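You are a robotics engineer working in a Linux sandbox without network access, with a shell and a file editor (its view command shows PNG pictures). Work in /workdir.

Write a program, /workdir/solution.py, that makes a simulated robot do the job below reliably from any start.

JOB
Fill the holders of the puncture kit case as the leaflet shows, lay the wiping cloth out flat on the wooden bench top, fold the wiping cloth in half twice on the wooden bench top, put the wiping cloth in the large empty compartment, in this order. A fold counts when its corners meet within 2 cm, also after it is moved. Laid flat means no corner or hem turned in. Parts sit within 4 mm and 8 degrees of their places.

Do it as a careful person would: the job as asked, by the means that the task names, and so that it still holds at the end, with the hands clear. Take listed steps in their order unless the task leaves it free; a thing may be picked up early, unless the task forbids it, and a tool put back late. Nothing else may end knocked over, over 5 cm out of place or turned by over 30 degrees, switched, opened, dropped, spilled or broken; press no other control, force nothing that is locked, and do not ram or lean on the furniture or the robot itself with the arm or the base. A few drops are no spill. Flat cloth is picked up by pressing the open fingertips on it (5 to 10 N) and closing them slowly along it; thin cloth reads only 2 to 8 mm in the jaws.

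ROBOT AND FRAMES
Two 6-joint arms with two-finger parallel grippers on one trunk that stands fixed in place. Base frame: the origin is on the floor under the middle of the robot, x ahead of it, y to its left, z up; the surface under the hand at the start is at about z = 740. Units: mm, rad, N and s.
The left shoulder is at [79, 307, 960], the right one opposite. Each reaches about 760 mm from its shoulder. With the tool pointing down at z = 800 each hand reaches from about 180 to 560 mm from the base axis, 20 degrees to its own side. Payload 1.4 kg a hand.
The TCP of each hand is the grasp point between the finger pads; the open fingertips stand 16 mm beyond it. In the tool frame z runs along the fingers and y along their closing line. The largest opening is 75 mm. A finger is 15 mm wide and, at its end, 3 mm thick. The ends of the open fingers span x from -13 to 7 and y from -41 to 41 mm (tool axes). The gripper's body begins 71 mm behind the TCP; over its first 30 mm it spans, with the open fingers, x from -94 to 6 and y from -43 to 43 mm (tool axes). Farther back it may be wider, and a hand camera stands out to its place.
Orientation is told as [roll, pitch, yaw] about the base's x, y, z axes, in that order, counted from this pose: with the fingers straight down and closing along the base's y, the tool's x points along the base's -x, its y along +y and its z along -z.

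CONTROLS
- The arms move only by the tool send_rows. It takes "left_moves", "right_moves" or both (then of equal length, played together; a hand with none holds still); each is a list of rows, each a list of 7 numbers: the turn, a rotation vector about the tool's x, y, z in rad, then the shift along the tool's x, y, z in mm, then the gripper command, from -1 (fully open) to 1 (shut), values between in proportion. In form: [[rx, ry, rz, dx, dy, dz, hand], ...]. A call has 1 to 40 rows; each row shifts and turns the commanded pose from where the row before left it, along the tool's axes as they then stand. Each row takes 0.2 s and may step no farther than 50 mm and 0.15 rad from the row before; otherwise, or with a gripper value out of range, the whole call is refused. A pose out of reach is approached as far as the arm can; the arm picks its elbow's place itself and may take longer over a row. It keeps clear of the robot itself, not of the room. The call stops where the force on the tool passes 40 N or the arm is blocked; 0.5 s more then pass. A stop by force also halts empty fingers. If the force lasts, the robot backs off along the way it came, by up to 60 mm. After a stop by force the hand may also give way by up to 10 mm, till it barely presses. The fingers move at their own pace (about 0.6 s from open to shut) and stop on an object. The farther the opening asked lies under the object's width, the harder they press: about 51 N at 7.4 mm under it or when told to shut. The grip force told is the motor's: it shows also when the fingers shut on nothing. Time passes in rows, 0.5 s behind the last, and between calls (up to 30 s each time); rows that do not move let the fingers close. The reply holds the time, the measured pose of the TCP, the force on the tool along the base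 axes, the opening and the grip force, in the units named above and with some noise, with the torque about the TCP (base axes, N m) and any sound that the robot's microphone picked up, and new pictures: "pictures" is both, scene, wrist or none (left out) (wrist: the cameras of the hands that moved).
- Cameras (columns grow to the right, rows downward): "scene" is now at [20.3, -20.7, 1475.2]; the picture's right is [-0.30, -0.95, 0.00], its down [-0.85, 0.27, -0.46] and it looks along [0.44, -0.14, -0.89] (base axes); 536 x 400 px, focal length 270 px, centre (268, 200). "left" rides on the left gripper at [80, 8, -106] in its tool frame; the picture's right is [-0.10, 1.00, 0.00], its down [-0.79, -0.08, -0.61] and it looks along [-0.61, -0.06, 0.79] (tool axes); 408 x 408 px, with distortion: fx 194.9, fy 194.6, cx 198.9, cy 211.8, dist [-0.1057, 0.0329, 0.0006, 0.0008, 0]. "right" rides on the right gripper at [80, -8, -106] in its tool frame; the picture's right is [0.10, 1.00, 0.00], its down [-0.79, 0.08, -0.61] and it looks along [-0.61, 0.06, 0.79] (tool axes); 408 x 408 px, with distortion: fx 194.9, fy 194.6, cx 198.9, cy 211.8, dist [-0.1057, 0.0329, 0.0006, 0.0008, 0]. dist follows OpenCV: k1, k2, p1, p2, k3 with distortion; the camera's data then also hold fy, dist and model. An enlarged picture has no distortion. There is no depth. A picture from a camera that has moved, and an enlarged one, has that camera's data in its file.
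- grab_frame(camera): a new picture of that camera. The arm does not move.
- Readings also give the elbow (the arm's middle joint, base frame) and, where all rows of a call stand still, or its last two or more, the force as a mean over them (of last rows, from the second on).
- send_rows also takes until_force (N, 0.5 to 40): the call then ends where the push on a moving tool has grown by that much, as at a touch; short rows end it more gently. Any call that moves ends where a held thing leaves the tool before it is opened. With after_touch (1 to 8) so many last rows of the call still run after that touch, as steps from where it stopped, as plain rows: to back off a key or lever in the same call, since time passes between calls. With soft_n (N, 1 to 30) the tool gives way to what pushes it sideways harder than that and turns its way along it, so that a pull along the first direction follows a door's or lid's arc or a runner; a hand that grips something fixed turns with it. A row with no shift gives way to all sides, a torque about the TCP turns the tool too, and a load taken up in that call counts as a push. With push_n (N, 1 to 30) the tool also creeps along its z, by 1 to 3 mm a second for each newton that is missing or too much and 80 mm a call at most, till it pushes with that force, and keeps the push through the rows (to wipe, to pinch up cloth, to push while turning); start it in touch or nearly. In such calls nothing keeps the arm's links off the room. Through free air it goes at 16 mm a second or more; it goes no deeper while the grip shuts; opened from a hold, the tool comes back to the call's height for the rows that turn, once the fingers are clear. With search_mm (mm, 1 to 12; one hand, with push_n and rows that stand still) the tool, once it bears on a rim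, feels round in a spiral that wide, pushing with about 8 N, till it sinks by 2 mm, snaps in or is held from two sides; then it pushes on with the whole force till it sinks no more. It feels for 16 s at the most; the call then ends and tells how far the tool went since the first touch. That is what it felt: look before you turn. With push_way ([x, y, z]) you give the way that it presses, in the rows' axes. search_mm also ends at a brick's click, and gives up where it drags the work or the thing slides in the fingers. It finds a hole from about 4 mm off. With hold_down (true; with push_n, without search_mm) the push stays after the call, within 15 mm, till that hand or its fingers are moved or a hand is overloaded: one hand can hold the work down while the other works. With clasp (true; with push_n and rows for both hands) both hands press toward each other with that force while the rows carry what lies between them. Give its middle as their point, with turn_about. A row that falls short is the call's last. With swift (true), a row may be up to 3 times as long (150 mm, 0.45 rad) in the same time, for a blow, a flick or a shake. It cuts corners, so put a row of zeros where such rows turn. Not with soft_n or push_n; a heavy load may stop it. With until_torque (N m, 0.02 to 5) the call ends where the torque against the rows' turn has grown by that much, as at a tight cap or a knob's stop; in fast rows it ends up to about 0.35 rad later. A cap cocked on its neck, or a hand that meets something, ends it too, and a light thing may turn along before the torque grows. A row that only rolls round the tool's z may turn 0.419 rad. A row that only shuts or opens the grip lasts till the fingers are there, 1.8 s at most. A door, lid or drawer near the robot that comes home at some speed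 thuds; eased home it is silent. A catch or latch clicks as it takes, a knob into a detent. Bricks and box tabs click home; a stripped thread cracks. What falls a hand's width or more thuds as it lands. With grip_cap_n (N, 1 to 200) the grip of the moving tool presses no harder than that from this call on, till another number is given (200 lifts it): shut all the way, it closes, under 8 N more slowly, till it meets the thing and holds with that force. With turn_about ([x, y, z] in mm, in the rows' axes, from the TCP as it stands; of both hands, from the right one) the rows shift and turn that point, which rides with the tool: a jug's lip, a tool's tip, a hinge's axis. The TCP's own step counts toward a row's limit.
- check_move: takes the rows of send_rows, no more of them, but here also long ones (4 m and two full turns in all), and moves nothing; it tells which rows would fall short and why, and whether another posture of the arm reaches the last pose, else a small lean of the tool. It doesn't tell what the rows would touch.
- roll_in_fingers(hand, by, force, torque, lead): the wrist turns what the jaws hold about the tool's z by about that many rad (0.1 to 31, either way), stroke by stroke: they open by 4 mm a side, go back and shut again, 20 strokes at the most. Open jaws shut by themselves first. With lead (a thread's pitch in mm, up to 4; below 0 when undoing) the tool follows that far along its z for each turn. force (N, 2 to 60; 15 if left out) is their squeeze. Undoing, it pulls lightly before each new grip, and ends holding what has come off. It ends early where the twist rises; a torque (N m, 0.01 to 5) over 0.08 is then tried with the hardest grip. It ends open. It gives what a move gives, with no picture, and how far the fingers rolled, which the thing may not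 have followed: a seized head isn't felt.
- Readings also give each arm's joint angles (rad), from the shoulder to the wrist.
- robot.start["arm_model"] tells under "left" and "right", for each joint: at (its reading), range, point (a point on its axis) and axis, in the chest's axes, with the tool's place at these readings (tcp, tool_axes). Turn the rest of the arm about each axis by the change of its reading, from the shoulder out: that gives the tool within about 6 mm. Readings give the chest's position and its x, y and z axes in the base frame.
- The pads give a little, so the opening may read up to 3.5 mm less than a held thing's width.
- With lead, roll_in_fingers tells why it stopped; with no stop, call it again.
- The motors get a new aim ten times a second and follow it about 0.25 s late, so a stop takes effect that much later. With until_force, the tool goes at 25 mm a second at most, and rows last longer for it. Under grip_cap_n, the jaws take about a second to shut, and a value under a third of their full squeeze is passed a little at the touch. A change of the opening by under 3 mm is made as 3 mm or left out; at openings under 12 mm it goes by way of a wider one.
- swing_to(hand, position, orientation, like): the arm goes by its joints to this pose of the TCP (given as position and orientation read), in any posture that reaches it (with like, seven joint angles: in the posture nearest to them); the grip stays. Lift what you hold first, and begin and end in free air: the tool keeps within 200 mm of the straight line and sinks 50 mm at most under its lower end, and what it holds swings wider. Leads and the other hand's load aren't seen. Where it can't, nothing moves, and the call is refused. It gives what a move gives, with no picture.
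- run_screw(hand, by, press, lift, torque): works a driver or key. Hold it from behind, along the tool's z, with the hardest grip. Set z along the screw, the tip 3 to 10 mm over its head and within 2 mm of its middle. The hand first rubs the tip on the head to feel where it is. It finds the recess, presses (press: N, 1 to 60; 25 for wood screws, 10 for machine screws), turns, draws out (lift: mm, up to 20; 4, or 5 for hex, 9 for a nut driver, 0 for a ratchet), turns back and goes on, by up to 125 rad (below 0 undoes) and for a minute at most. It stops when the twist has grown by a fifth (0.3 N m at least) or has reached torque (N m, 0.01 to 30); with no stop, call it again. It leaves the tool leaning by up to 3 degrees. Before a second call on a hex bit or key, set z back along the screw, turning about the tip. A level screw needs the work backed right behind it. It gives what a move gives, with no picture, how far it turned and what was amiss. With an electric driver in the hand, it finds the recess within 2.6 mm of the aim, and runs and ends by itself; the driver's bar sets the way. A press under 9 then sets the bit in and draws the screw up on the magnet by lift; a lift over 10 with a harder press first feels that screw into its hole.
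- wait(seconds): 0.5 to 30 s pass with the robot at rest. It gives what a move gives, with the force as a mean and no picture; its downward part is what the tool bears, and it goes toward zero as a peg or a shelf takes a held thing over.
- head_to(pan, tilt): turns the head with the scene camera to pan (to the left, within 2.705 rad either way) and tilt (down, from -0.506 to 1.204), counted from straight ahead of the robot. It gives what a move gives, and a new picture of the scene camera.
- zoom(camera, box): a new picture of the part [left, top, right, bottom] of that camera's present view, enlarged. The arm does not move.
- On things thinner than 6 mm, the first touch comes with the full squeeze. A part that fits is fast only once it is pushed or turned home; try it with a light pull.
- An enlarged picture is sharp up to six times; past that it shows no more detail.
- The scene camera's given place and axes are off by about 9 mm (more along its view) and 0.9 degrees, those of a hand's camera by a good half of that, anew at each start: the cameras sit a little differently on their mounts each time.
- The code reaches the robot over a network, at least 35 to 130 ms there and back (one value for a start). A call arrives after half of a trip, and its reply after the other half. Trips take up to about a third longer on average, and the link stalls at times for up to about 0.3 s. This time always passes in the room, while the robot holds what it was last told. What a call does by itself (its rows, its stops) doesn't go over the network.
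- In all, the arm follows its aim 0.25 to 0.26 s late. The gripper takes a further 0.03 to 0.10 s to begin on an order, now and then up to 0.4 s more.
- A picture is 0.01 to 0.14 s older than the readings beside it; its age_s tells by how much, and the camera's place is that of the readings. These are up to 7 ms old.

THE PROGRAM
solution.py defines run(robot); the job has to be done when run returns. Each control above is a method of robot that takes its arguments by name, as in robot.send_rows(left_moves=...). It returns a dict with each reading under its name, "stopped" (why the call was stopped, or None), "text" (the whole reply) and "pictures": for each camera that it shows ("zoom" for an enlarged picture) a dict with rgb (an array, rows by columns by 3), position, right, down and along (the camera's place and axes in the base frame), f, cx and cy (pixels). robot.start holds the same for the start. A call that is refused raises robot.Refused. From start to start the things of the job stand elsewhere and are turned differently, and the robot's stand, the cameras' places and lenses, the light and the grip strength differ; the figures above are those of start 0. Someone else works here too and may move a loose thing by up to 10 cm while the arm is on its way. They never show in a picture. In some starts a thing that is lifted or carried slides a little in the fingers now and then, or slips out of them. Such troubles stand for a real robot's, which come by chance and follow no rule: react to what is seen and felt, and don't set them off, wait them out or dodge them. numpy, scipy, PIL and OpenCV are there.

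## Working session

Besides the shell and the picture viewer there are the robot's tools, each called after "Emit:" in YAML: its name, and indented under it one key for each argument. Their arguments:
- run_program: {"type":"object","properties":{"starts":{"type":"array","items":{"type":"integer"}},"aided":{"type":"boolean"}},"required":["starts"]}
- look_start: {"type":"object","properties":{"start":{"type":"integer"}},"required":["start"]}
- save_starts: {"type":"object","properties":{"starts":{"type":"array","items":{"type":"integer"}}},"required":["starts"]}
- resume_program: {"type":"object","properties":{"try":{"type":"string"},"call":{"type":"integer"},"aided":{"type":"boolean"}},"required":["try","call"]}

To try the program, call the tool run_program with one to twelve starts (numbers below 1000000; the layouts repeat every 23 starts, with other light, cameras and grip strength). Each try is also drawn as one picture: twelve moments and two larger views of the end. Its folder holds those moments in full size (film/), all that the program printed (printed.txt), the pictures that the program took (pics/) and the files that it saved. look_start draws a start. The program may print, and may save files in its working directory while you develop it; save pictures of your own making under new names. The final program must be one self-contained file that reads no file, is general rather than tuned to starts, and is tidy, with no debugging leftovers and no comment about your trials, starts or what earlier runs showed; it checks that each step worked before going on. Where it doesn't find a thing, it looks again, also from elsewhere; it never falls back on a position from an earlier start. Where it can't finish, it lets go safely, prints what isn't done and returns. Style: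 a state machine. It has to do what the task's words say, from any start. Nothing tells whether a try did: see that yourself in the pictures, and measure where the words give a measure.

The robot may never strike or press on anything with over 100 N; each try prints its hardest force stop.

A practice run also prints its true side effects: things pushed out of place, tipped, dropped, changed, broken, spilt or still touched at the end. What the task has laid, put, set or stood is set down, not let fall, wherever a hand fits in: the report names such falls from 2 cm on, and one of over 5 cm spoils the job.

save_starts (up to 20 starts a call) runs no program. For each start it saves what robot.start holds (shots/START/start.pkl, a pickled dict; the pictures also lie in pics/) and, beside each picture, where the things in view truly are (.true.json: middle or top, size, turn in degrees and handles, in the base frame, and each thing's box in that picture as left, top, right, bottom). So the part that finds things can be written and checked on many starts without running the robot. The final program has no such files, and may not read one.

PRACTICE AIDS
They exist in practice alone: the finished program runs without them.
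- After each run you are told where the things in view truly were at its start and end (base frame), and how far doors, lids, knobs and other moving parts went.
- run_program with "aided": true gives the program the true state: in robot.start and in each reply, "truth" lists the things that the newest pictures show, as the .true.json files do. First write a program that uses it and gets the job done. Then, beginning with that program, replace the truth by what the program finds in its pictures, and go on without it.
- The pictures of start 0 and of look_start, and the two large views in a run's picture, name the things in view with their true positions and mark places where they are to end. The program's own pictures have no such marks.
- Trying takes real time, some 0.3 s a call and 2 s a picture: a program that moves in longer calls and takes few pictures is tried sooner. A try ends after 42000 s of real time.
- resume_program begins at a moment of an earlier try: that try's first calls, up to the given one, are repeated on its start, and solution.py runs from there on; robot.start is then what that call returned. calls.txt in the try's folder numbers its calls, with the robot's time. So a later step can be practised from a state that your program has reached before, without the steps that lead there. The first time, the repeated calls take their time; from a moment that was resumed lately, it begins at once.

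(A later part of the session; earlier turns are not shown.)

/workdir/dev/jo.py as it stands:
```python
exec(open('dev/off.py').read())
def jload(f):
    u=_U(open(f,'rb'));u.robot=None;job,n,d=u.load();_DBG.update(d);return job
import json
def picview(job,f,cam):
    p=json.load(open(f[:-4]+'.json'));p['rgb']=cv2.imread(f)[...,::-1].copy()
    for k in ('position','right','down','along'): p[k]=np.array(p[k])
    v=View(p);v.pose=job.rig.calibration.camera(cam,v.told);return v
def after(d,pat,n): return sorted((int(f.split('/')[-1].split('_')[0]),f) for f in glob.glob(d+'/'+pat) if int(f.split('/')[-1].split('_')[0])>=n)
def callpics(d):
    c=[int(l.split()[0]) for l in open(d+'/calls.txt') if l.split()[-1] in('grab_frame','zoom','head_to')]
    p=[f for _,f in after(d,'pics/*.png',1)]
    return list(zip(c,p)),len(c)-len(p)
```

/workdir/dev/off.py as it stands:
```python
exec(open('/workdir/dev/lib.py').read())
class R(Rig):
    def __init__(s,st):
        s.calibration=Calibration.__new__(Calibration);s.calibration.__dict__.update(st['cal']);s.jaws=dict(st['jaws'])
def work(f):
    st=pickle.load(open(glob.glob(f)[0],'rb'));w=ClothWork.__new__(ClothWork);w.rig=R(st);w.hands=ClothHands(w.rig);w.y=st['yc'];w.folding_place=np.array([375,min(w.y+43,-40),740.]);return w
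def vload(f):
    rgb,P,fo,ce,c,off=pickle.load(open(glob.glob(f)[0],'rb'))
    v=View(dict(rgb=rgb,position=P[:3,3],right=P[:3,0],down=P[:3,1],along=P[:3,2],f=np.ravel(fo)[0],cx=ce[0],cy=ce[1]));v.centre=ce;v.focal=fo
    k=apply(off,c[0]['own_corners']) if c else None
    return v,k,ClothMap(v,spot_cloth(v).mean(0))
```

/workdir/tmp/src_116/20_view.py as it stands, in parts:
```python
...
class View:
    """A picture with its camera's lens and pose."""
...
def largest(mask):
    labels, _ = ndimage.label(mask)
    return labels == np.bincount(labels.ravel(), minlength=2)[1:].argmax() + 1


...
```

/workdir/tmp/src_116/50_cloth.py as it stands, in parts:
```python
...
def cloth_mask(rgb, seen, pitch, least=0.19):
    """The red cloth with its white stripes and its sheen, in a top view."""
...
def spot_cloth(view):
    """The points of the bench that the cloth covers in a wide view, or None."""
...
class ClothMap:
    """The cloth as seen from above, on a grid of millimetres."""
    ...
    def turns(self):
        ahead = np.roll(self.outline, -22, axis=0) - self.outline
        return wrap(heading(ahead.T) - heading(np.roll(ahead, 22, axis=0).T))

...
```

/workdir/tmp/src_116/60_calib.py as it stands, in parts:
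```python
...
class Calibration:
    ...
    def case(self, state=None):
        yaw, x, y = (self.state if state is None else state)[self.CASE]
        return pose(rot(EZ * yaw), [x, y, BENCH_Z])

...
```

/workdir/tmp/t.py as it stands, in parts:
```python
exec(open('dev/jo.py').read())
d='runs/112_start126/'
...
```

View /workdir/tmp/m.png

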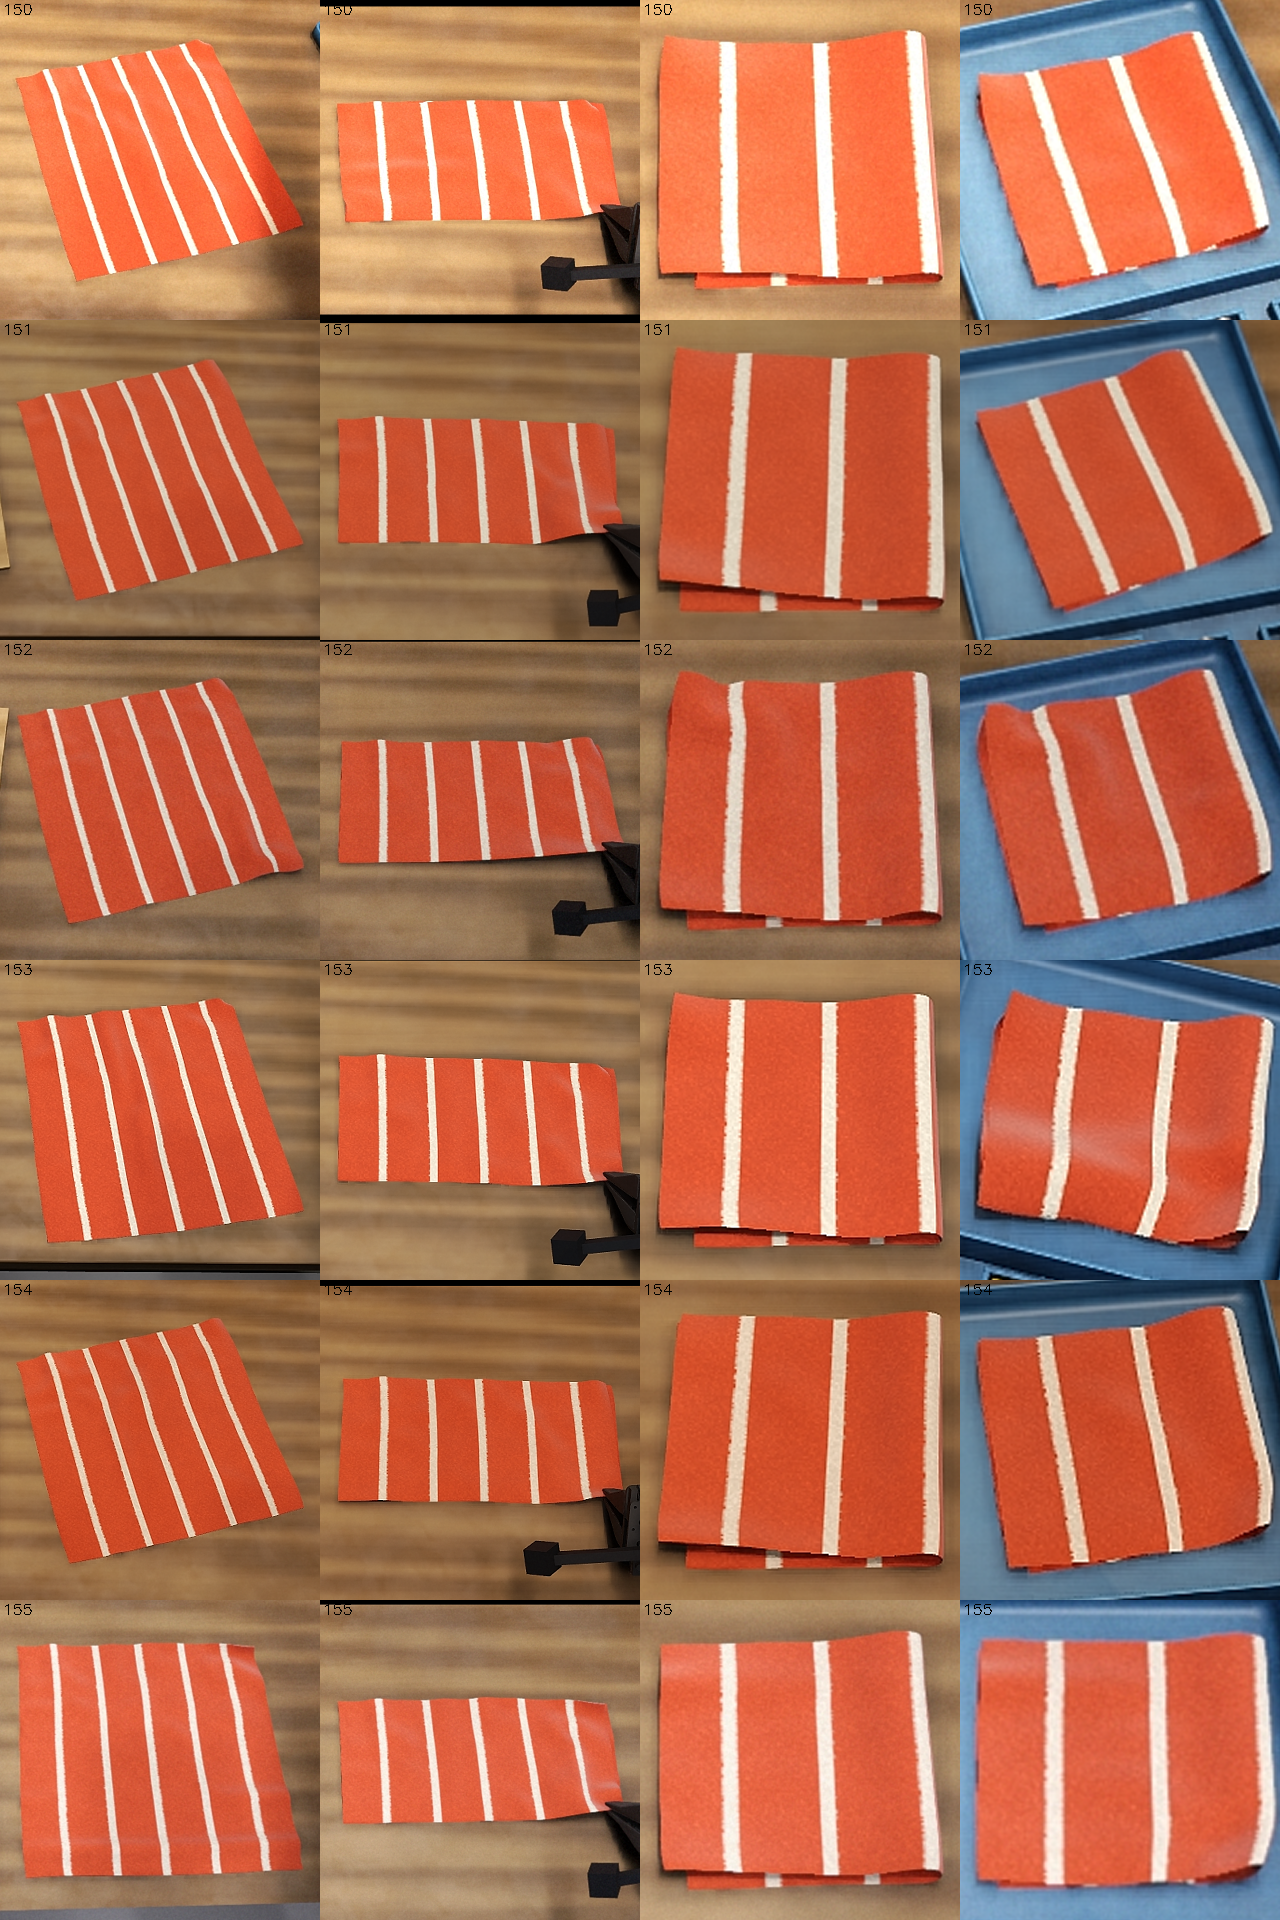

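```bash
cd /workdir && cat > dev/seats.py <<'E'
# true part poses against their seats; lines: start case(x y yaw) then 7 parts (x y z yaw)
import numpy as np,sys
for l in open('dev/seats.txt'):
    v=list(map(float,l.split()))
    if v[0]<int(sys.argv[1]): continue
    a=np.radians(v[3]+90);R=np.array([[np.cos(a),-np.sin(a)],[np.sin(a),np.cos(a)]])
    P=np.array(v[4:]).reshape(7,4);q=(P[:,:2]-v[1:3])@R
    S=np.array([[-66.3,69],[-66.3,23],[-66.3,-23],[-66.3,-69],[-158.1,61],[-158.1,-9],[-158.1,-68]])
    k=np.linalg.norm(q[:,None]-S,axis=2).argmin(1);e=np.linalg.norm(q-S[k],axis=1)
    print(int(v[0]),k,'mm',e.round(1),'deg',((P[:4,3]-v[3]+90)%180-90),'z ok',(P[:,2]==[750,750,755,755,755,752,770]).all())
E
cat > dev/seats.txt <<'E'
150 452 -159 -75 371 -110 750 -74 381 -156 750 -75 407 -243 755 -75 393 -200 755 -75 284 -142 755 0 303 -210 752 0 318 -267 770 0
151 443 -113 -78 374 -103 750 -79 365 -58 750 -79 391 -194 755 -79 383 -148 755 -78 275 -85 755 0 289 -154 752 0 302 -212 770 0
152 464 -106 -77 383 -56 750 -77 394 -100 750 -77 415 -189 755 103 404 -144 755 -77 297 -84 755 0 313 -151 752 0 327 -209 770 0
153 513 -114 -106 457 -74 750 -106 469 -30 750 -106 445 -118 755 -106 430 -162 755 -106 377 -13 755 0 359 -79 752 0 342 -135 770 0
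154 444 -64 -84 376 -49 750 -84 372 -3 750 -84 386 -140 755 -84 380 -95 755 -84 280 -21 755 0 287 -90 752 0 294 -149 770 0
155 416 -120 -92 352 -94 750 -92 354 -47 750 -92 346 -186 755 -92 348 -141 755 -92 260 -53 755 0 258 -124 752 0 256 -183 770 0
156 451 -240 96 520 -254 750 96 524 -300 750 96 515 -209 755 -85 511 -165 755 -83 614 -283 755 0 607 -214 752 0 601 -154 770 0
157 409 -143 -100 349 -110 750 -99 357 -65 750 -100 340 -155 755 -100 333 -199 755 -100 264 -57 755 0 252 -125 752 0 242 -183 770 0
158 340 -198 -76 259 -145 750 -76 269 -191 750 -76 281 -236 755 -76 294 -281 755 -76 173 -176 755 0 189 -245 752 0 203 -302 770 0
159 360 -220 -87 291 -199 750 -87 290 -153 750 -87 294 -246 755 94 299 -293 755 -87 198 -168 755 0 203 -238 752 0 206 -297 770 0
160 434 49 -96 372 78 750 -95 376 123 750 -95 362 -13 755 -96 367 32 755 -96 283 125 755 0 276 55 752 0 269 -2 770 0
161 418 -241 -79 350 -231 750 -78 340 -186 750 -78 368 -320 755 -79 359 -277 755 -79 252 -213 755 0 266 -280 752 0 277 -339 770 0
E
python3 dev/seats.py 150; cat > dev/ue.py <<'E'
# unaided runs: flat cloth and final case, small
exec(open('dev/jo.py').read())
ims=[]
for d in sys.argv[1:]:
    cp,dd=callpics(d);z=[p for c,p in cp if 'zoom' in p]
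    def area(f):
        im=cv2.imread(f);return im,largest(cloth_mask(cv2.GaussianBlur(im[...,::-1].astype(np.float32),(0,0),.8),np.ones(im.shape[:2],bool),1.0))
    im,m=area(z[-9]);y,x=np.nonzero(m);c=np.array([x.min()+x.max(),y.min()+y.max()])/2;r=max(np.ptp(x),np.ptp(y))*.53
    s=140/r;a=cv2.warpAffine(im,np.array([[s,0,140-s*c[0]],[0,s,140-s*c[1]]]),(280,280),flags=cv2.INTER_AREA)
    im=cv2.imread(z[-4]);h,w=im.shape[:2];s=280/h;b=cv2.warpAffine(cv2.GaussianBlur(im,(0,0),.7),np.array([[s,0,115-s*w/2],[0,s,0]]),(230,280))
    cv2.putText(a,d[-3:],(2,14),0,.5,(0,0,0));ims.append(np.hstack([a,b]))
while len(ims)%3: ims.append(0*ims[0])
cv2.imwrite('tmp/m.png',np.vstack([np.hstack(ims[i:i+3]) for i in range(0,len(ims),3)]))
E
python3 dev/ue.py runs/117_start*
```

```text
150 [0 1 3 2 4 5 6] mm [1.  2.3 1.2 1.9 1.1 2.  1.8] deg [1. 0. 0. 0.] z ok True
151 [1 0 3 2 4 5 6] mm [1.4 1.8 1.5 1.3 1.4 1.4 0.6] deg [-1. -1. -1.  0.] z ok True
152 [0 1 3 2 4 5 6] mm [2.5 1.5 0.9 0.9 2.  1.2 2.1] deg [0. 0. 0. 0.] z ok True
153 [1 0 2 3 4 5 6] mm [1.4 0.9 2.1 0.3 1.5 0.5 0.8] deg [0. 0. 0. 0.] z ok True
154 [1 0 3 2 4 5 6] mm [1.  1.3 0.9 1.3 1.2 0.9 0.9] deg [0. 0. 0. 0.] z ok True
155 [1 0 3 2 4 5 6] mm [1.6 2.5 1.5 1.  0.5 0.6 0.7] deg [0. 0. 0. 0.] z ok True
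156 [1 0 2 3 4 5 6] mm [2.1 1.7 1.3 1.4 1.3 0.6 1.9] deg [ 0.  0. -1.  1.] z ok True
157 [1 0 2 3 4 5 6] mm [1.7 2.  0.9 1.3 1.5 0.6 0.7] deg [1. 0. 0. 0.] z ok True
158 [0 1 2 3 4 5 6] mm [2.1 1.3 0.4 1.6 1.6 0.2 0.2] deg [0. 0. 0. 0.] z ok True
159 [1 0 2 3 4 5 6] mm [2.2 1.6 1.1 1.7 1.1 0.8 0.9] deg [0. 0. 1. 0.] z ok True
160 [1 0 3 2 4 5 6] mm [1.7 1.7 1.2 1.7 1.2 1.6 0.7] deg [1. 1. 0. 0.] z ok True
161 [1 0 3 2 4 5 6] mm [1.5 0.3 2.4 1.9 1.9 1.5 1.6] deg [1. 1. 0. 0.] z ok True
```

View /workdir/tmp/m.png

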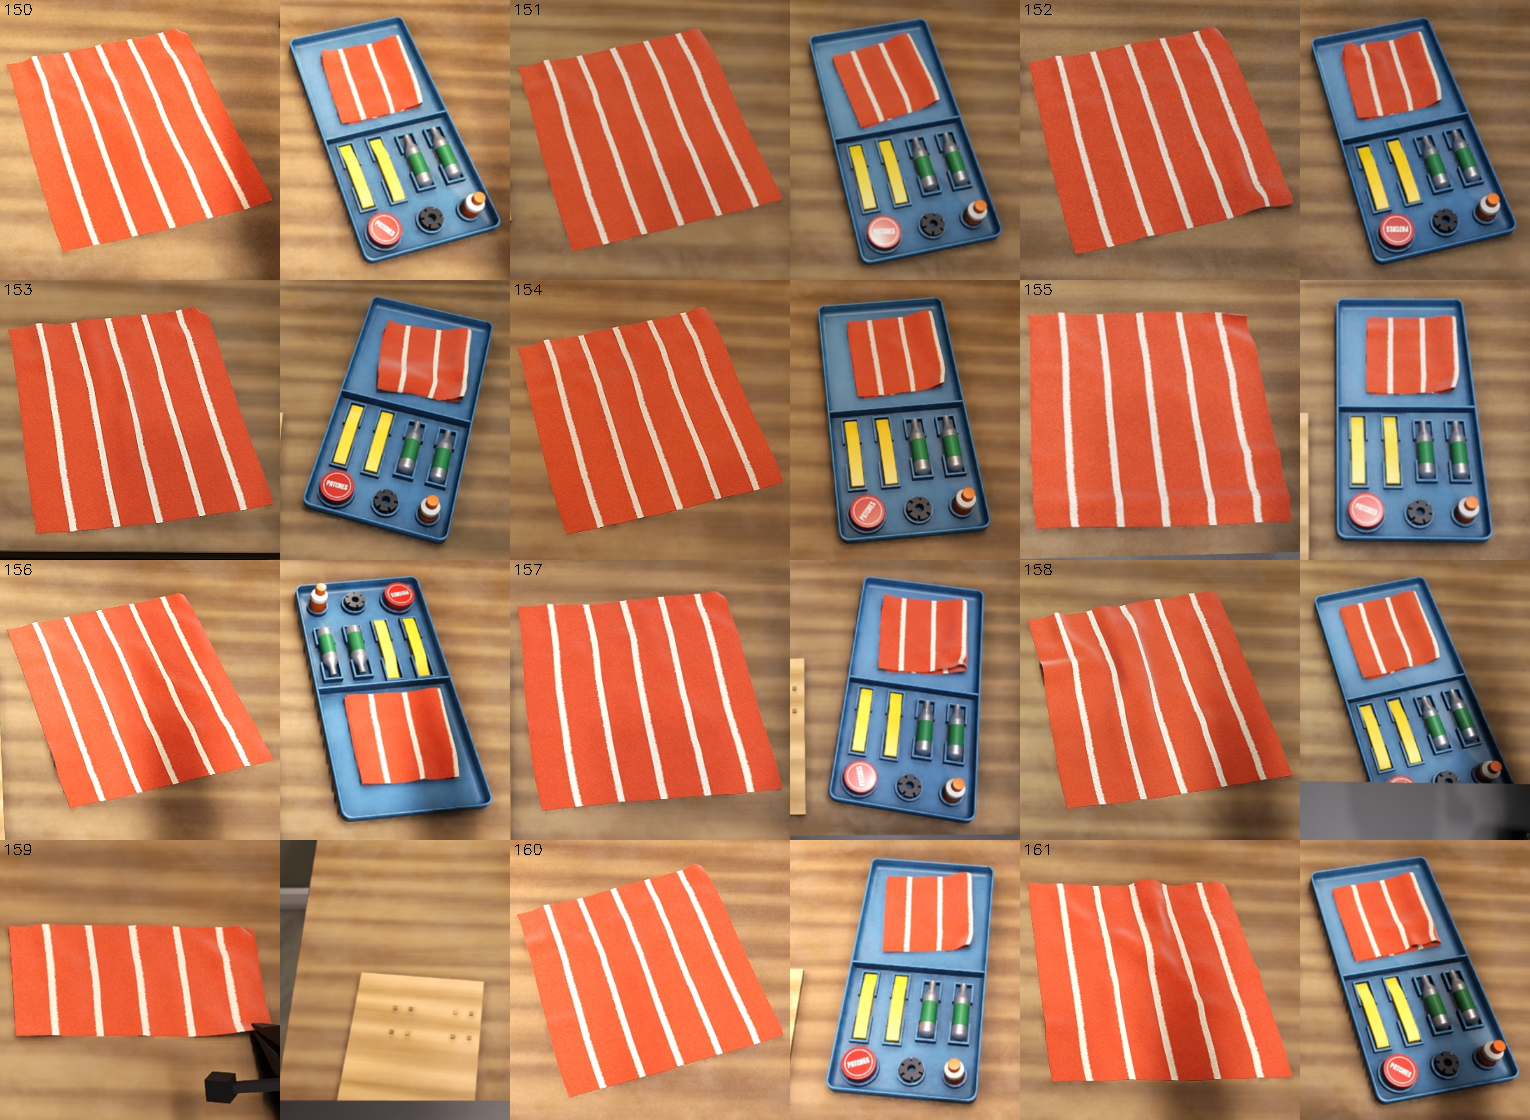

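```bash
cd /workdir && sed -n 100,200p src/50_cloth.py; for d in runs/112_start* runs/105_start* runs/102_start*; do grep -B40 "STATE fold_once" $d/printed.txt | grep "CLOTH [0-9]* u" | tail -1 | awk -v d=${d##*start} '{printf "%s:%sk u%s %s h%s; ", d%23,$4,$6,$7,$9}'; done
```

```text
        return wrap(heading(ahead.T) - heading(np.roll(ahead, 22, axis=0).T))

    @cached_property
    def corners(self):
        """Places along the outline where it turns sharply."""
        highest = ndimage.maximum_filter1d(self.turns, 51, mode="wrap")
        return np.nonzero((self.turns == highest) & (self.turns > 0.5))[0]

    @cached_property
    def depth(self):
        """How far each cell lies inside the outline; negative outside."""
        return ndimage.distance_transform_edt(self.mask) - ndimage.distance_transform_edt(~self.mask)

    @cached_property
    def grain(self):
        """Points inside the cloth, and the edges of its stripes there as complex numbers of four times their angle."""
        inside = self.depth > 6
        slopes = np.gradient(ndimage.gaussian_filter(self.rgb[..., 1] / (self.rgb[..., 0] + 1), 1.5))
        slope = (slopes[0] + 1j * slopes[1])[inside]
        return self.grid[inside], np.abs(slope) ** 2 * np.exp(4j * np.angle(slope))

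    def _at(self, field, points):
        return sample(field.astype(np.float32), (points - self.grid[0, 0])[..., 1::-1])

    def depth_at(self, points):
        return self._at(self.depth, points)

    def halfway(self, point, way):
        """The middle of a line across the flat cloth. The length that it lacks lies in waves, told by their sheen."""
        line = point + np.outer(np.arange(-180, 180), way)
        line = line[self.depth_at(line) > 0]
        redness = self._at(ndimage.gaussian_filter(hues(self.rgb)[0], 2), line)
        waves = ((redness / np.median(redness) - 1) ** 2 + 1e-4) * (self.depth_at(line) > 6)
        run = np.cumsum(1 + max(CLOTH_SIDE - len(line), 0) * waves / waves.sum())
        return line[np.searchsorted(run, run[-1] / 2)]

    def hold_near(self, point, outward, depth, around=16):
        """The nearest place for a fingertip that has so much cloth ahead of it and some on all sides."""
        near = self.points[np.linalg.norm(self.points - point, axis=1) < depth + around + 32]
        lack = np.maximum(around - self.depth_at(near), 0) + np.maximum(-self.depth_at(near + outward * depth), 0)
        return near[(np.linalg.norm(near - point, axis=1) + 5 * lack).argmin()]

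    def hems(self):
        return [Hem(self, first, last) for first in self.corners for last in self.corners if first != last]

    @cached_property
    def sides(self):
        """The four sides of a roughly rectangular outline."""
        yaw = np.radians(cv2.minAreaRect(self.outline[:, :2].astype(np.float32))[2])
        tips = [(self.outline @ (rot(EZ * (yaw + np.pi * (0.25 + k / 2))) @ EX)).argmax() for k in range(5)]
        return [Hem(self, first, last) for first, last in zip(tips, tips[1:])]

    def side_facing(self, direction):
        return max(self.sides, key=lambda side: side.outward @ direction)

    @property
    def unevenness(self):
        """Under one where the cloth lies flat with no corner or hem turned in."""
        return max((1 - self.area / CLOTH_SIDE ** 2) / 0.045,
                   *((CLOTH_SIDE - side.length) / 18 for side in self.sides),
                   *(side.sag / 9 for side in self.sides),
                   *((1.5 - side.turns[0]) / 0.42 for side in self.sides))

    @cached_property
    def box(self):
        """Where the lines of the sides meet: near right, far right, far left and near left."""
        first = self.sides.index(self.side_facing(-EX))
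        lines = [side.line for side in (self.sides * 3)[first:first + 5]]
        return np.array([at_height(point / point[2], self.grid[0, 0, 2]) for point in map(np.cross, lines, lines[1:])])

    @property
    def folds(self):
        """How often it is neatly folded in half, judged by its outline: once, twice, or else 0."""
        lengths = np.linalg.norm(self.box - np.roll(self.box, -1, 0), axis=1)
        once, twice = (np.abs((lengths - size) / leeway).max() for size, leeway in FOLDED_SIDES)
        trace("CLOTH", "sides %d %d %d %d" % tuple(lengths))
        ragged = abs(cv2.contourArea(self.box[:, :2].astype(np.float32)) / self.area - 1) > 0.06
        return 0 if ragged else 1 if once < 1 else 2 if twice < 1 else 0

    def shift_in(self, view, point, radius):
        """How far a point appears shifted in another view, judged by the outline around it; None if that is gone."""
        local = ClothMap(view, point, radius + 15, self.grid[0, 0, 2])
        edge = (local.red ^ morph(local.red, cv2.MORPH_ERODE, 1)) & ndimage.binary_erosion(local.seen, iterations=6)
        edge = local.grid[edge & (np.linalg.norm(local.grid - point, axis=-1) < radius)]
        if len(edge) < 20:
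            return None
        edge = edge[::len(edge) // 200 + 1]
        shifts = level_grid((0, 0), 20, 2.0, 0.0).reshape(-1, 3)
        misses = np.minimum(np.abs(self.depth_at(edge[None] - shifts[:, None]) - 1), 5.0).mean(1)
        fit = np.r_[shifts[(misses + 0.05 * np.linalg.norm(shifts, axis=1)).argmin(), :2], 0, 0]
        modes = np.array(np.broadcast_arrays(EX, EY, np.cross(EZ, edge - point), edge - point))
        prior = np.diag(np.array([5, 5, 0.02, 0.03]) ** -2.0) * len(edge) / 4
        for _ in range(8):
            moved = edge - np.tensordot(fit, modes, 1)
            errors = self.depth_at(moved) - 1
            inward = sum(np.outer(self.depth_at(moved + 6 * e) - self.depth_at(moved - 6 * e), e) / 12
                         for e in (EX, EY))
            slopes, weights = (modes * inward).sum(-1), 1 / (1 + (errors / 2) ** 2)
            fit += np.linalg.solve(slopes * weights @ slopes.T + prior, slopes * weights @ errors - prior @ fit)
        trace("shift_in", fit * [1, 1, 57, 100], np.median(np.abs(errors)))
        return at_height(fit, 0) if np.median(np.abs(errors)) < 2.5 + 250 / radius else None
0:73k u0.8 0.97 h12; 5:74k u0.6 0.98 h11; 9:74k u0.6 0.99 h8; 11:73k u1.4 0.97 h17; 14:74k u1.0 0.99 h9; 18:73k u1.0 0.98 h18; 19:74k u1.1 0.98 h11; 1:75k u1.2 0.99 h13; 2:75k u1.2 0.98 h12; 7:74k u0.7 0.98 h10; 0:72k u1.0 0.96 h13; 5:74k u0.7 0.98 h11; 9:74k u0.6 0.99 h9; 18:74k u0.5 0.99 h7; 19:74k u1.2 0.98 h11; 22:74k u0.8 0.99 h9; 2:75k u1.2 0.98 h12; 7:74k u0.8 0.98 h10; 0:74k u0.5 0.99 h9; 1:74k u1.3 0.98 h11; 2:74k u1.3 0.97 h14; 11:74k u1.3 0.97 h14; 12:75k u1.3 0.99 h10; 14:74k u1.3 0.96 h12; 19:74k u0.8 0.97 h10; 22:74k u0.5 0.99 h8; 
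```

```bash
cd /workdir && cat > tmp/t.py <<'E'
exec(open('dev/jo.py').read())
def pv(f):
    p=json.load(open(f[:-4]+'.json'));p['rgb']=cv2.imread(f)[...,::-1].copy()
    for k in ('position','right','down','along'): p[k]=np.array(p[k])
    return View(p)
for d in sorted(glob.glob('runs/117_start*')):
    z=[p for c,p in callpics(d)[0] if 'zoom' in p];out=[]
    for f in z[-18:-7]:
        v=pv(f);c=spot_cloth(v)
        if c is None: continue
        m=ClothMap(v,c.mean(0))
        if m.area>64000: out.append('%.2f/%d/%.1f/%.2f'%(m.area/276**2,276-min(s.length for s in m.sides),max(s.sag for s in m.sides),min(s.turns[0] for s in m.sides)))
    print(d[-3:],*out[:-1])
E
python3 tmp/t.py
```

```text
150 0.99/10/11.5/0.91 0.99/13/10.7/0.97
151 0.86/83/14.3/0.31 0.94/48/12.0/1.25 1.00/7/5.3/1.26
152 0.95/20/10.9/1.16 0.97/16/11.2/1.15 0.98/13/8.6/1.14
153 0.94/18/11.6/0.81 0.95/29/10.7/0.98
154 0.90/73/17.1/1.32 1.01/5/5.1/1.29
155 0.94/42/22.6/0.66 0.96/42/23.9/0.68 0.97/41/25.7/0.69 0.97/41/24.2/0.69 0.97/42/26.3/0.63 0.97/43/27.4/0.57 0.98/16/5.8/1.29
156 0.89/58/19.8/1.31 0.90/59/19.0/1.29 1.05/1/4.6/1.26
157 1.02/16/12.8/1.06 1.03/6/7.0/1.09
158 0.98/14/6.2/1.34
159 0.99/13/9.6/1.10
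160 0.85/101/22.0/1.30 0.99/10/6.3/1.33
161 0.96/36/9.4/1.24 0.98/22/9.9/1.23 0.99/16/7.3/1.27
```

```bash
cd /workdir && cat src/83*.py
```

```text
class Filler:
    """Finds the parts and seats them in their holders."""
    SQUEEZE, LOOSE, PRESS = 25.0, 12.0, 2.8

    def __init__(self, rig, bench):
        self.rig, self.bench, self.layout = rig, bench, Layout(rig.calibration)
        self.seated = set()  # of (kind, number of the holder)
        self.attempts = Counter()
        self.doubted = []  # parts that were seen but could not be picked
        self.holder = self.part = self.grasp = None

    # Looking

    def survey(self):
        """Measure the case, the parts, the board and the cloth with the scene camera."""
        rig, layout = self.rig, self.layout
        rig.park(*HANDS)
        self.bench.check_case()
        covered = spot_cloth(rig.turn_head(*HEAD_POSES[0]))
        layout.cloth = np.zeros((0, 3)) if covered is None else covered
        case = layout.case()[:3, 3]
        views = [rig.zoom_on([370, case[1] + aside, BENCH_Z], 215) for aside in (330, 20)] + [self.bench.view_holders()]
        layout.parts = self._parts_in(views)
        loose = [part.place for part in layout.parts if outside(layout.case(), CASE_HALF, part.place) > 0]
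        near = np.mean(loose or [[320, case[1] + 280, 0]], 0) if layout.board is None else layout.board[:3, 3]
        board = spot_board(views[0], near)
        if board is not None:
            moved = layout.board is None or np.linalg.norm(board[:3, 3] - near) > 6
            layout.board = board
            if moved:
                layout.parts = self._parts_in(views)
        if layout.board is None:
            raise Setback("the parts board was not found")
        seen = self._see_case(views[2], layout.case())
        layout.parts += [Part(holder[0], layout.seat(*holder)) for holder in self.seated if not self._part_in(holder)]
        self.seated = {holder for holder in self.seated
                       if self._sits(views[2], seen, holder, 4.2) or self._sits_from_close(holder)}
        trace("survey", [(p.kind.name[-3:], int(p.place[0]), int(p.place[1]), round(p.score, 2)) for p in layout.parts], board is None)

    def _parts_in(self, views, known=()):
        parts = []
        for kind in KINDS:
            own = [part for part in known if part.kind is kind]
            for part in sorted((p for view in views for p in self.layout.find(view, kind)), key=lambda p: -p.score):
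                if all(np.linalg.norm(apply(p.pose, p.kind.cloud) - part.place, axis=1).min() > 0.35 * kind.width
                       for p in own + parts):
                    own.append(part)
            parts += sorted(own, key=lambda p: self._doubts(p) - p.score)[:len(kind.seats)]
        return parts

    def _doubts(self, part):
        return sum(p.kind is part.kind and np.linalg.norm(p.place - part.place) < 15 for p in self.doubted)

    def _part_in(self, holder):
        seat = self.layout.seat(*holder)[:3, 3]
        return next((p for p in self.layout.parts if p.kind is holder[0] and np.linalg.norm(p.place - seat) < 16), None)

    def _sits(self, view, case, holder, limit):
        """Whether a part appears level and within so many mm of its seat; None if it cannot be made out."""
        kind, number = holder
        seat = case @ kind.seats[number]
        found = self.layout.find(view, kind, seat, 0.25 if holder in self.seated else 0.07)
        trace_fit("check", view, kind, found[0].pose if found else seat)
        if not found:
            trace("CHECK", kind.name, limit, "unseen", true_part(kind, number))
            return None
        T = found[0].pose
        askew = turned_about(seat, -kind.turn_onto(T, seat), seat[:3, 3])
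        moves = apply(askew, kind.corners) - apply(seat, kind.corners)
        sight = unit(seat[:3, 3] - view.pose[:3, 3])
        shift, sway = (np.linalg.norm(np.cross(m, sight), axis=-1).max() for m in (T[:3, 3] - seat[:3, 3], moves))
        trace("CHECK", kind.name, limit, found[0].score, shift, sway, true_part(kind, number))
        if kind is KEY:  # its dark side can pass for a part of its top
            shift *= 0.65
        if self.attempts[holder] < 3:
            sway *= {LEVER: 2.2, KEY: 1.6}.get(kind, 1)
        return bool(max(shift, sway) < limit)

    def _sits_from_close(self, holder):
        """A hand camera's verdict on a part that glare or shade may have hidden from the scene camera."""
        seat = self.layout.seat(*holder)
        _, hand, T = min(((cost + np.linalg.norm((T - seat)[:3, 3]) / 50, hand, T)
                          for cost, hand, T in self._vantages(seat[:3, 3])), key=by_first)
        view = self._view_from(hand, T, apply(seat, holder[0].corners), 45)
        return self._sits(view, self._see_case(view, self.layout.case()), holder, 4.2)

    def _other_views(self):
        """Views of what the deck hides from the scene camera, and of the rest of the bench."""
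        rig, y = self.rig, self.layout.board[1, 3]
        for aside in (70, -70, 210, -210):
            hand = "left" if y + aside > -30 else "right"
            rig.park(other(hand))
            rig.jaws[hand] = 75.0
            rig.travel(hand, tool_pose([275, y + aside, 850], 0.0, -0.35), rest=1)
            yield rig.look(hand)
        rig.park(*HANDS)
        for pan, tilt in HEAD_POSES:
            wide = rig.turn_head(pan, tilt)
            for corner in product((0, 0.275, 0.55), (0.1, 0.35)):
                yield rig.zoom("scene", np.r_[corner, np.add(corner, 0.45)] * np.tile(wide.size, 2))

    def empty(self):
        return [(kind, k) for kind in KINDS for k in range(len(kind.seats)) if (kind, k) not in self.seated]

    def choose(self):
        """Take on the next empty holder and a part for it; False if all are filled."""
        empty = self.empty()
        if not empty:
            return False
        kind, views = empty[0][0], self._other_views()
        for looks, view in enumerate(chain([None], views)):
            if view is not None:
                self.layout.parts = self._parts_in([view], self.layout.parts)
            placed = [self._part_in(holder) for holder in self.seated]
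            free = [part for part in self.layout.parts if part.kind is kind and part not in placed]
            sure = [part for part in free if part.score > kind.doubtful and not self._doubts(part)]
            if sure and (looks >= 2 or self.seated or len(self.layout.parts) == len(empty)) or free and looks >= 4:
                break
        if not free:
            raise Setback(f"no {kind.name} was found")
        pairs = product([holder for holder in empty if holder[0] is kind], sure or free)
        self.holder, self.part = min(pairs, key=lambda pair: self._awkwardness(*pair) + 4 * self._doubts(pair[1]))
        return True

    def _awkwardness(self, holder, part):
        if self._part_in(holder):
            return -1 if self._part_in(holder) is part else 9
        return np.linalg.norm(part.kind.turn_onto(part.pose, self.layout.seat(*holder)))

    def _planner(self):
        return Planner(self.rig, self.layout, self.part, self.layout.seat(*self.holder), self.holds())

    def _in_sight(self, hand, T):
        """A pose of a hand, moved ahead until the deck is out of its camera's way."""
        for _ in range(2):
            T = self.rig.leaned(hand, self.rig.off_deck(hand, shifted(T, EX * max(190 - apply(T, CAMERA)[0], 0))), 0.05)
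        return T

    def _vantages(self, place):
        """Poses from which a hand's camera sees a place, each with its cost and its hand."""
        for hand, yaw, tilt in product(HANDS, np.radians(np.arange(0, 360, 20)), (0.15, 0.3, 0.45, 0.6)):
            T = self._in_sight(hand, tool_pose(place, yaw, tilt) @ pose(UPRIGHT, [-12, 0, -65]))
            yield tilt + 10 * max(0.25 - self.rig.margin(hand, T, 10), 0), hand, T

    def _view_from(self, hand, T, points, margin):
        """An enlarged picture of some points, from about this pose of a hand."""
        rig, T = self.rig, self._in_sight(hand, T)
        while hand_clearance(T, 75.0, self.layout.clutter()) < 10:
            T = self._in_sight(hand, rig.raised(hand, T, T[2, 3] + 5))
        rig.park(other(hand))
        rig.jaws[hand] = 75.0
        rig.travel(hand, T, 835.0, rest=1)
        return rig.zoom_on(points, margin, hand)

    def _look_at_part(self, hand, T):
        """Measure the part anew from about this pose of a hand; gives the line of sight."""
        part = self.part
        view = self._view_from(hand, T, apply(part.pose, part.kind.corners), 28)
        found = self.layout.find(view, part.kind, part.pose)
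        trace_fit("look", view, part.kind, found[0].pose if found else part.pose)
        least = part.kind.doubtful - 0.08 * (self._doubts(part) - 1)
        if not found or found[0].score < least + 0.1 * (np.linalg.norm(found[0].place - part.place) > 20):
            raise Setback(f"the {part.kind.name} is not where it was seen")
        trace("look", part.kind.name, found[0].score, found[0].place - part.place, part.kind.turn_onto(found[0].pose, part.pose), np.linalg.norm(part.kind.lean(found[0].pose)))
        part.pose = found[0].pose
        return unit(part.place - view.pose[:3, 3])

    def _look_from_aside(self):
        """A lever shows only from the side which end is its tip."""
        part = self.part
        for _ in range(2):
            options = [(cost - 4 * min(abs(unit(part.place - apply(T, CAMERA)) @ part.pose[:3, 1]), 0.6), hand, T)
                       for cost, hand, T in self._vantages(part.place)]
            if abs(self._look_at_part(*min(options, key=by_first)[1:]) @ part.pose[:3, 1]) > 0.35:
                return

    # Picking

    def pick(self):
        """Grip the chosen part, lift it and see how it is held."""
        rig, part, grasp = self.rig, self.part, None
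        self.doubted.append(copy(part))
        if part.kind is LEVER:
            self._look_from_aside()
        for _ in range(4):
            before, grasp = grasp, self._best_grasp(grasp)
            if before and before.hand == grasp.hand and self._change(before, grasp) < 1:
                break
            self._look_at_part(grasp.hand, shifted(grasp.tool, EZ * 35))
        hand, tool, width = grasp.hand, grasp.tool, np.ptp(apply(grasp.hold, part.kind.corners)[:, 1])
        trace("GRASP", part.kind.name, hand, grasp.cost, "yaw", heading(-tool[:3, 0]), "tilt", -tool[2, 0], "sway", tool[2, 1])
        rig.jaws[hand] = width + np.clip(hand_clearance(tool, width, self.layout.clutter(part)), 7, 14)
        rig.go({hand: [rig.raised(hand, tool, rig.at(hand)[2, 3])]}, 80, rest=1)
        rig.go({hand: [rig.above(hand, tool, 25)]}, 80, rest=1)
        rig.ease(hand, shifted(tool, EZ * 5), 2.0, 12.0)
        rig.ease(hand, tool, 0.7, 3.0)
        rig.set_jaws(hand, 0.0, loaded=True, grip_cap_n=self.SQUEEZE)
        hold = inverse(rig.at(hand)) @ tool @ grasp.hold
        hold[1, 3] = 0
        if abs(hold[2, 1]) < 0.1:
            hold = turned_about(hold, turn_between(hold[:3, 1], EY * np.sign(hold[1, 1])), hold[:3, 3])
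        self.grasp = grasp._replace(hold=hold)
        trace("gripped", rig.width(hand), width, rig.at(hand)[:3, 3] - tool[:3, 3])
        if not min(width, part.kind.width) - 6 < rig.width(hand) < width + 3.5:
            raise Setback(f"the {part.kind.name} was not gripped")
        self.doubted.pop()
        lifted = rig.above(hand, tool, 25)
        rig.go({hand: [lifted]}, 70)
        if apply(lifted, CAMERA)[0] < 185:
            self._carry(self._in_sight(hand, shifted(lifted, EZ * 25)), 0)

    @staticmethod
    def _change(before, grasp):
        return np.linalg.norm(step_between(before.tool, grasp.tool) / ([0.45] * 3 + [20] * 3))

    def _best_grasp(self, before):
        """The best grasp, with a liking for the one chosen before."""
        grasps = self._planner().first_grasps()
        if not grasps:
            raise Setback(f"there is no way to grip the {self.part.kind.name}")
        if before:
            grasps.sort(key=lambda g: g.cost + 0.5 * min(self._change(before, g) + 2 * (g.hand != before.hand), 2))
        return grasps[0]

    def holds(self):
        return self.grasp is not None and self.rig.width(self.grasp.hand) > 6

    def _see_hold(self, margin=20):
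        """Measure how the part sits in the fingers; gives the view."""
        rig, kind, (_, hand, _, hold) = self.rig, self.part.kind, self.grasp
        if not self.holds():
            raise Setback(f"the {kind.name} slipped from the fingers")
        tool = rig.at(hand)
        view = rig.zoom_on(apply(tool @ hold, kind.corners), margin, hand)
        to_part = np.kron(np.eye(2), hold[:3, :3].T)
        info = to_part @ spread_info([0.012, 0.012, 0.02], [1.2, 0.6, 0.8]) @ to_part.T
        fits = [fit_part(view, kind, tool @ hold, info, CLOSE[1:]), (tool @ hold, kind.doubtful + 0.05)]
        for turn, along, out in product((0, -0.35, 0.35), (0, -9, 9), (0, 7)):
            slid = tool @ shifted(turned_about(hold, EY * turn, TIPS), [along, 0, out])
            T, score = fit_part(view, kind, slid, info / 60, CLOSE)
            fits.append((T, score - 0.12))
            if fits[0][1] > kind.doubtful + 0.12:
                break
        T, score = max(fits, key=itemgetter(1))
        trace("hold", score, fits[0][1], (inverse(tool) @ T)[:3, 3] - hold[:3, 3], np.linalg.norm(kind.turn_onto(T, tool @ hold)) * 57, rig.width(hand))
        trace_fit("hold", view, kind, T)
        self.grasp = self.grasp._replace(hold=inverse(tool) @ T)
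        return view

    # Placing

    def _carry(self, tool, rise):
        """Bring the part so many mm over a pose of the hand, no higher than what lies on the way demands."""
        rig, (_, hand, _, hold) = self.rig, self.grasp
        target = rig.above(hand, tool, rise)
        things = np.r_[self.layout.clutter(self.part), self.layout.walls()]
        tree, load, start = cKDTree(things), apply(hold, self.part.kind.cloud), rig.at(hand)
        for height in np.arange(BENCH_Z + 50, BENCH_Z + 140, 10):
            ends = [rig.raised(hand, T, height) for T in (start, target)]
            path = ends[:1] + rig.route(hand, ends[1], 0.0, ends[0])
            passed = [stepped(a, step_between(a, b) * share) for a, b in zip(path, path[1:])
                      for share in np.arange(8) / 7]
            if all(min(hand_clearance(T, rig.width(hand), things), tree.query(apply(T, load))[0].min()) > 12
                   for T in passed):
                break
        rig.go({hand: path + [target]}, 120, rest=1)

    def place(self):
        """Seat the held part, or else set it down where it can be gripped better."""
        self._see_hold()
        planner = self._planner()
        seating = planner.seating(self.grasp)
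        ways = planner.detours([self.grasp._replace(cost=0)]) if seating.cost > 3 else []
        trace("PLACE", seating.cost, ways and ways[0][0])
        if ways and ways[0][0] < 1.5 * seating.cost:
            self._carry(ways[0][2].tool, 25)
            self._set_down(ways[0][2].tool)
        elif np.isfinite(seating.cost):
            self._carry(seating.tool, 30)
            self._seat(seating.tool)
        else:
            raise Setback(f"the {self.part.kind.name} cannot be placed as it is held")

    def _set_down(self, tool):
        hand = self.grasp.hand
        self.rig.move({hand: [shifted(tool, EZ * 5), pressing(hand, tool, 2.0)]}, 40, loaded=True)
        self._release(12.0)

    def _release(self, play):
        rig, hand = self.rig, self.grasp.hand
        here = rig.at(hand)
        rig.move({hand: [here]}, 40, loaded=True)
        rig.work_jaws(max(rig.width(hand), self.part.kind.width) + play, {hand: here})
        self.grasp = None
        rig.move({hand: [rig.above(hand, here, rise) for rise in (15, 35)]}, 70, rest=1)

    def put_back(self):
        """Set down whatever part is held, where it was taken."""
        if self.holds():
            if np.linalg.norm(self.rig.at(self.grasp.hand)[:2, 3] - self.grasp.tool[:2, 3]) > 10:
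                self._carry(self.grasp.tool, 25)
            self._set_down(self.grasp.tool)
        elif self.grasp is not None:
            self._release(12.0)

    def _without_parts(self, view):
        view = copy(view)
        view.clear = view.clear.copy()
        view.hide([apply(part.pose, part.kind.corners) for part in self.layout.parts], 2)
        return view

    def _see_case(self, view, guess):
        """The case's pose in a close view."""
        view = self._without_parts(view)
        T, _, share = fit_case_widely(view, guess, 0.015, enough=0.6)
        trace("case", share, step_between(guess, T) * [57, 57, 57, 1, 1, 1], level=2)
        trace_case(view, T)
        return T if share > 0.3 else guess

    def _aim(self, case):
        """The case's pose as the hand's camera shows it, and the pose of the hand that seats the part."""
        view, (kind, number) = self._see_hold(45), self.holder
        tool = self.rig.at(self.grasp.hand)
        T = self.part.pose = tool @ self.grasp.hold
        case = self._see_case(view, case)
        seat = case @ kind.seats[number]
        axis = 2 if kind.is_round else 0
        aligned = turned_about(tool, turn_between(T[:3, axis], seat[:3, axis]), T[:3, 3])
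        return case, shifted(aligned, seat[:3, 3] - T[:3, 3])

    def _seat(self, target):
        rig, hand, (kind, number) = self.rig, self.grasp.hand, self.holder
        known = self.layout.case()
        self.part.pose = rig.at(hand) @ self.grasp.hold
        view = self._without_parts(rig.look(hand))
        case = self.bench.sight_case(hand, view, least=0.35)
        if case is None:
            rig.calibration.move_case(known)
            case = self.bench.sight_case(hand, view, 0.06, 0.5)
        if case is None or np.linalg.norm((case @ inverse(known) @ target - target)[:3, 3]) > 25:
            raise Setback("the case is not where it was seen")
        target = case @ inverse(known) @ target
        for vigour in (2.4, 3.2):
            rig.move({hand: [shifted(target, EZ * 13)]}, 60, rest=1)
            case, target = self._aim(case)
            entry = shifted(target, -2 * (kind is CARTRIDGE) * case[:3, 0])  # a round end finds its own way in
            rig.ease(hand, shifted(entry, EZ * 3), 0.5, 2.0)
            trace_seat(self, "over", case, target)
            rig.move({hand: [pressing(hand, entry, self.PRESS)]}, 30, rest=1, loaded=True)
            trace("SEAT", kind.name, int(vigour), rig.at(hand)[:3, 3] - target[:3, 3])
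            trace_seat(self, "pressed", case, target)
            self._jiggle(hand, entry, vigour, -case[:3, 0])
            trace("SEARCHED", rig.at(hand)[:3, 3] - target[:3, 3])
            trace_seat(self, "stirred", case, target)
            off = rig.at(hand)[:3, 3] - target[:3, 3]
            if off[2] < 2.5 and np.linalg.norm(off[:2]) < 3.8:
                break
        self._release(6.0)
        rig.calibration.unsettle_case()
        self.attempts[self.holder] += 1
        self.part.pose = case @ kind.seats[number]
        view = self._look_back(hand, target)
        limit = min(3.1 + 0.4 * self.attempts[self.holder], 4.2)
        if off[2] > 5.5 or self._sits(view, self._see_case(view, case), self.holder, limit) is False:
            raise Setback(f"the {kind.name} does not sit in its holder")
        self.seated.add(self.holder)

    def _jiggle(self, hand, tool, force, rearward):
        """Press the part down and work it to and fro, so that it slips off a holder's wall into its seat."""
        across = level(heading(tool[:3, 1]))
        along = np.cross(EZ, across) * np.sign(np.cross(EZ, across) @ rearward)
        path = []
        for step in range(1, 37):
            swell = force * min(0.6 + step / 40, 1, (36 - step) / 6)
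            aside = swell * (along * np.sin(step * np.pi / 8) + 0.4 * across * np.sin(step * 1.3))
            turn = 0.015 * swell * (EZ * np.sin(step) + across * np.sin(step * 1.7))
            T = turned_about(pressing(hand, tool, self.PRESS, aside), turn, apply(tool, TIPS))
            path.append(self.rig.off_deck(hand, T, self.rig.width(hand), 5))
        squeeze = self.LOOSE if self.part.kind is LEVER else self.SQUEEZE  # a lever has to pivot in the fingers
        self.rig.move({hand: path}, 60, rest=1, loaded=True, grip_cap_n=squeeze)

    def _look_back(self, hand, tool):
        """A view of the part that was let go at this pose of the hand."""
        rig = self.rig
        above = rig.raised(hand, tool, tool[2, 3] + 50 + 15 * (self.part.kind is GLUE))
        ahead = self._in_sight(hand, shifted(above, unit(above[:3, 0] * [-1, -1, 0]) * 35))
        rig.go({hand: [ahead if rig.margin(hand, ahead) > 0.05 else self._in_sight(hand, above)]})
        rig.set_jaws(hand, 75.0, 2)
        return rig.zoom_on(apply(self.part.pose, self.part.kind.corners), 45, hand)
```

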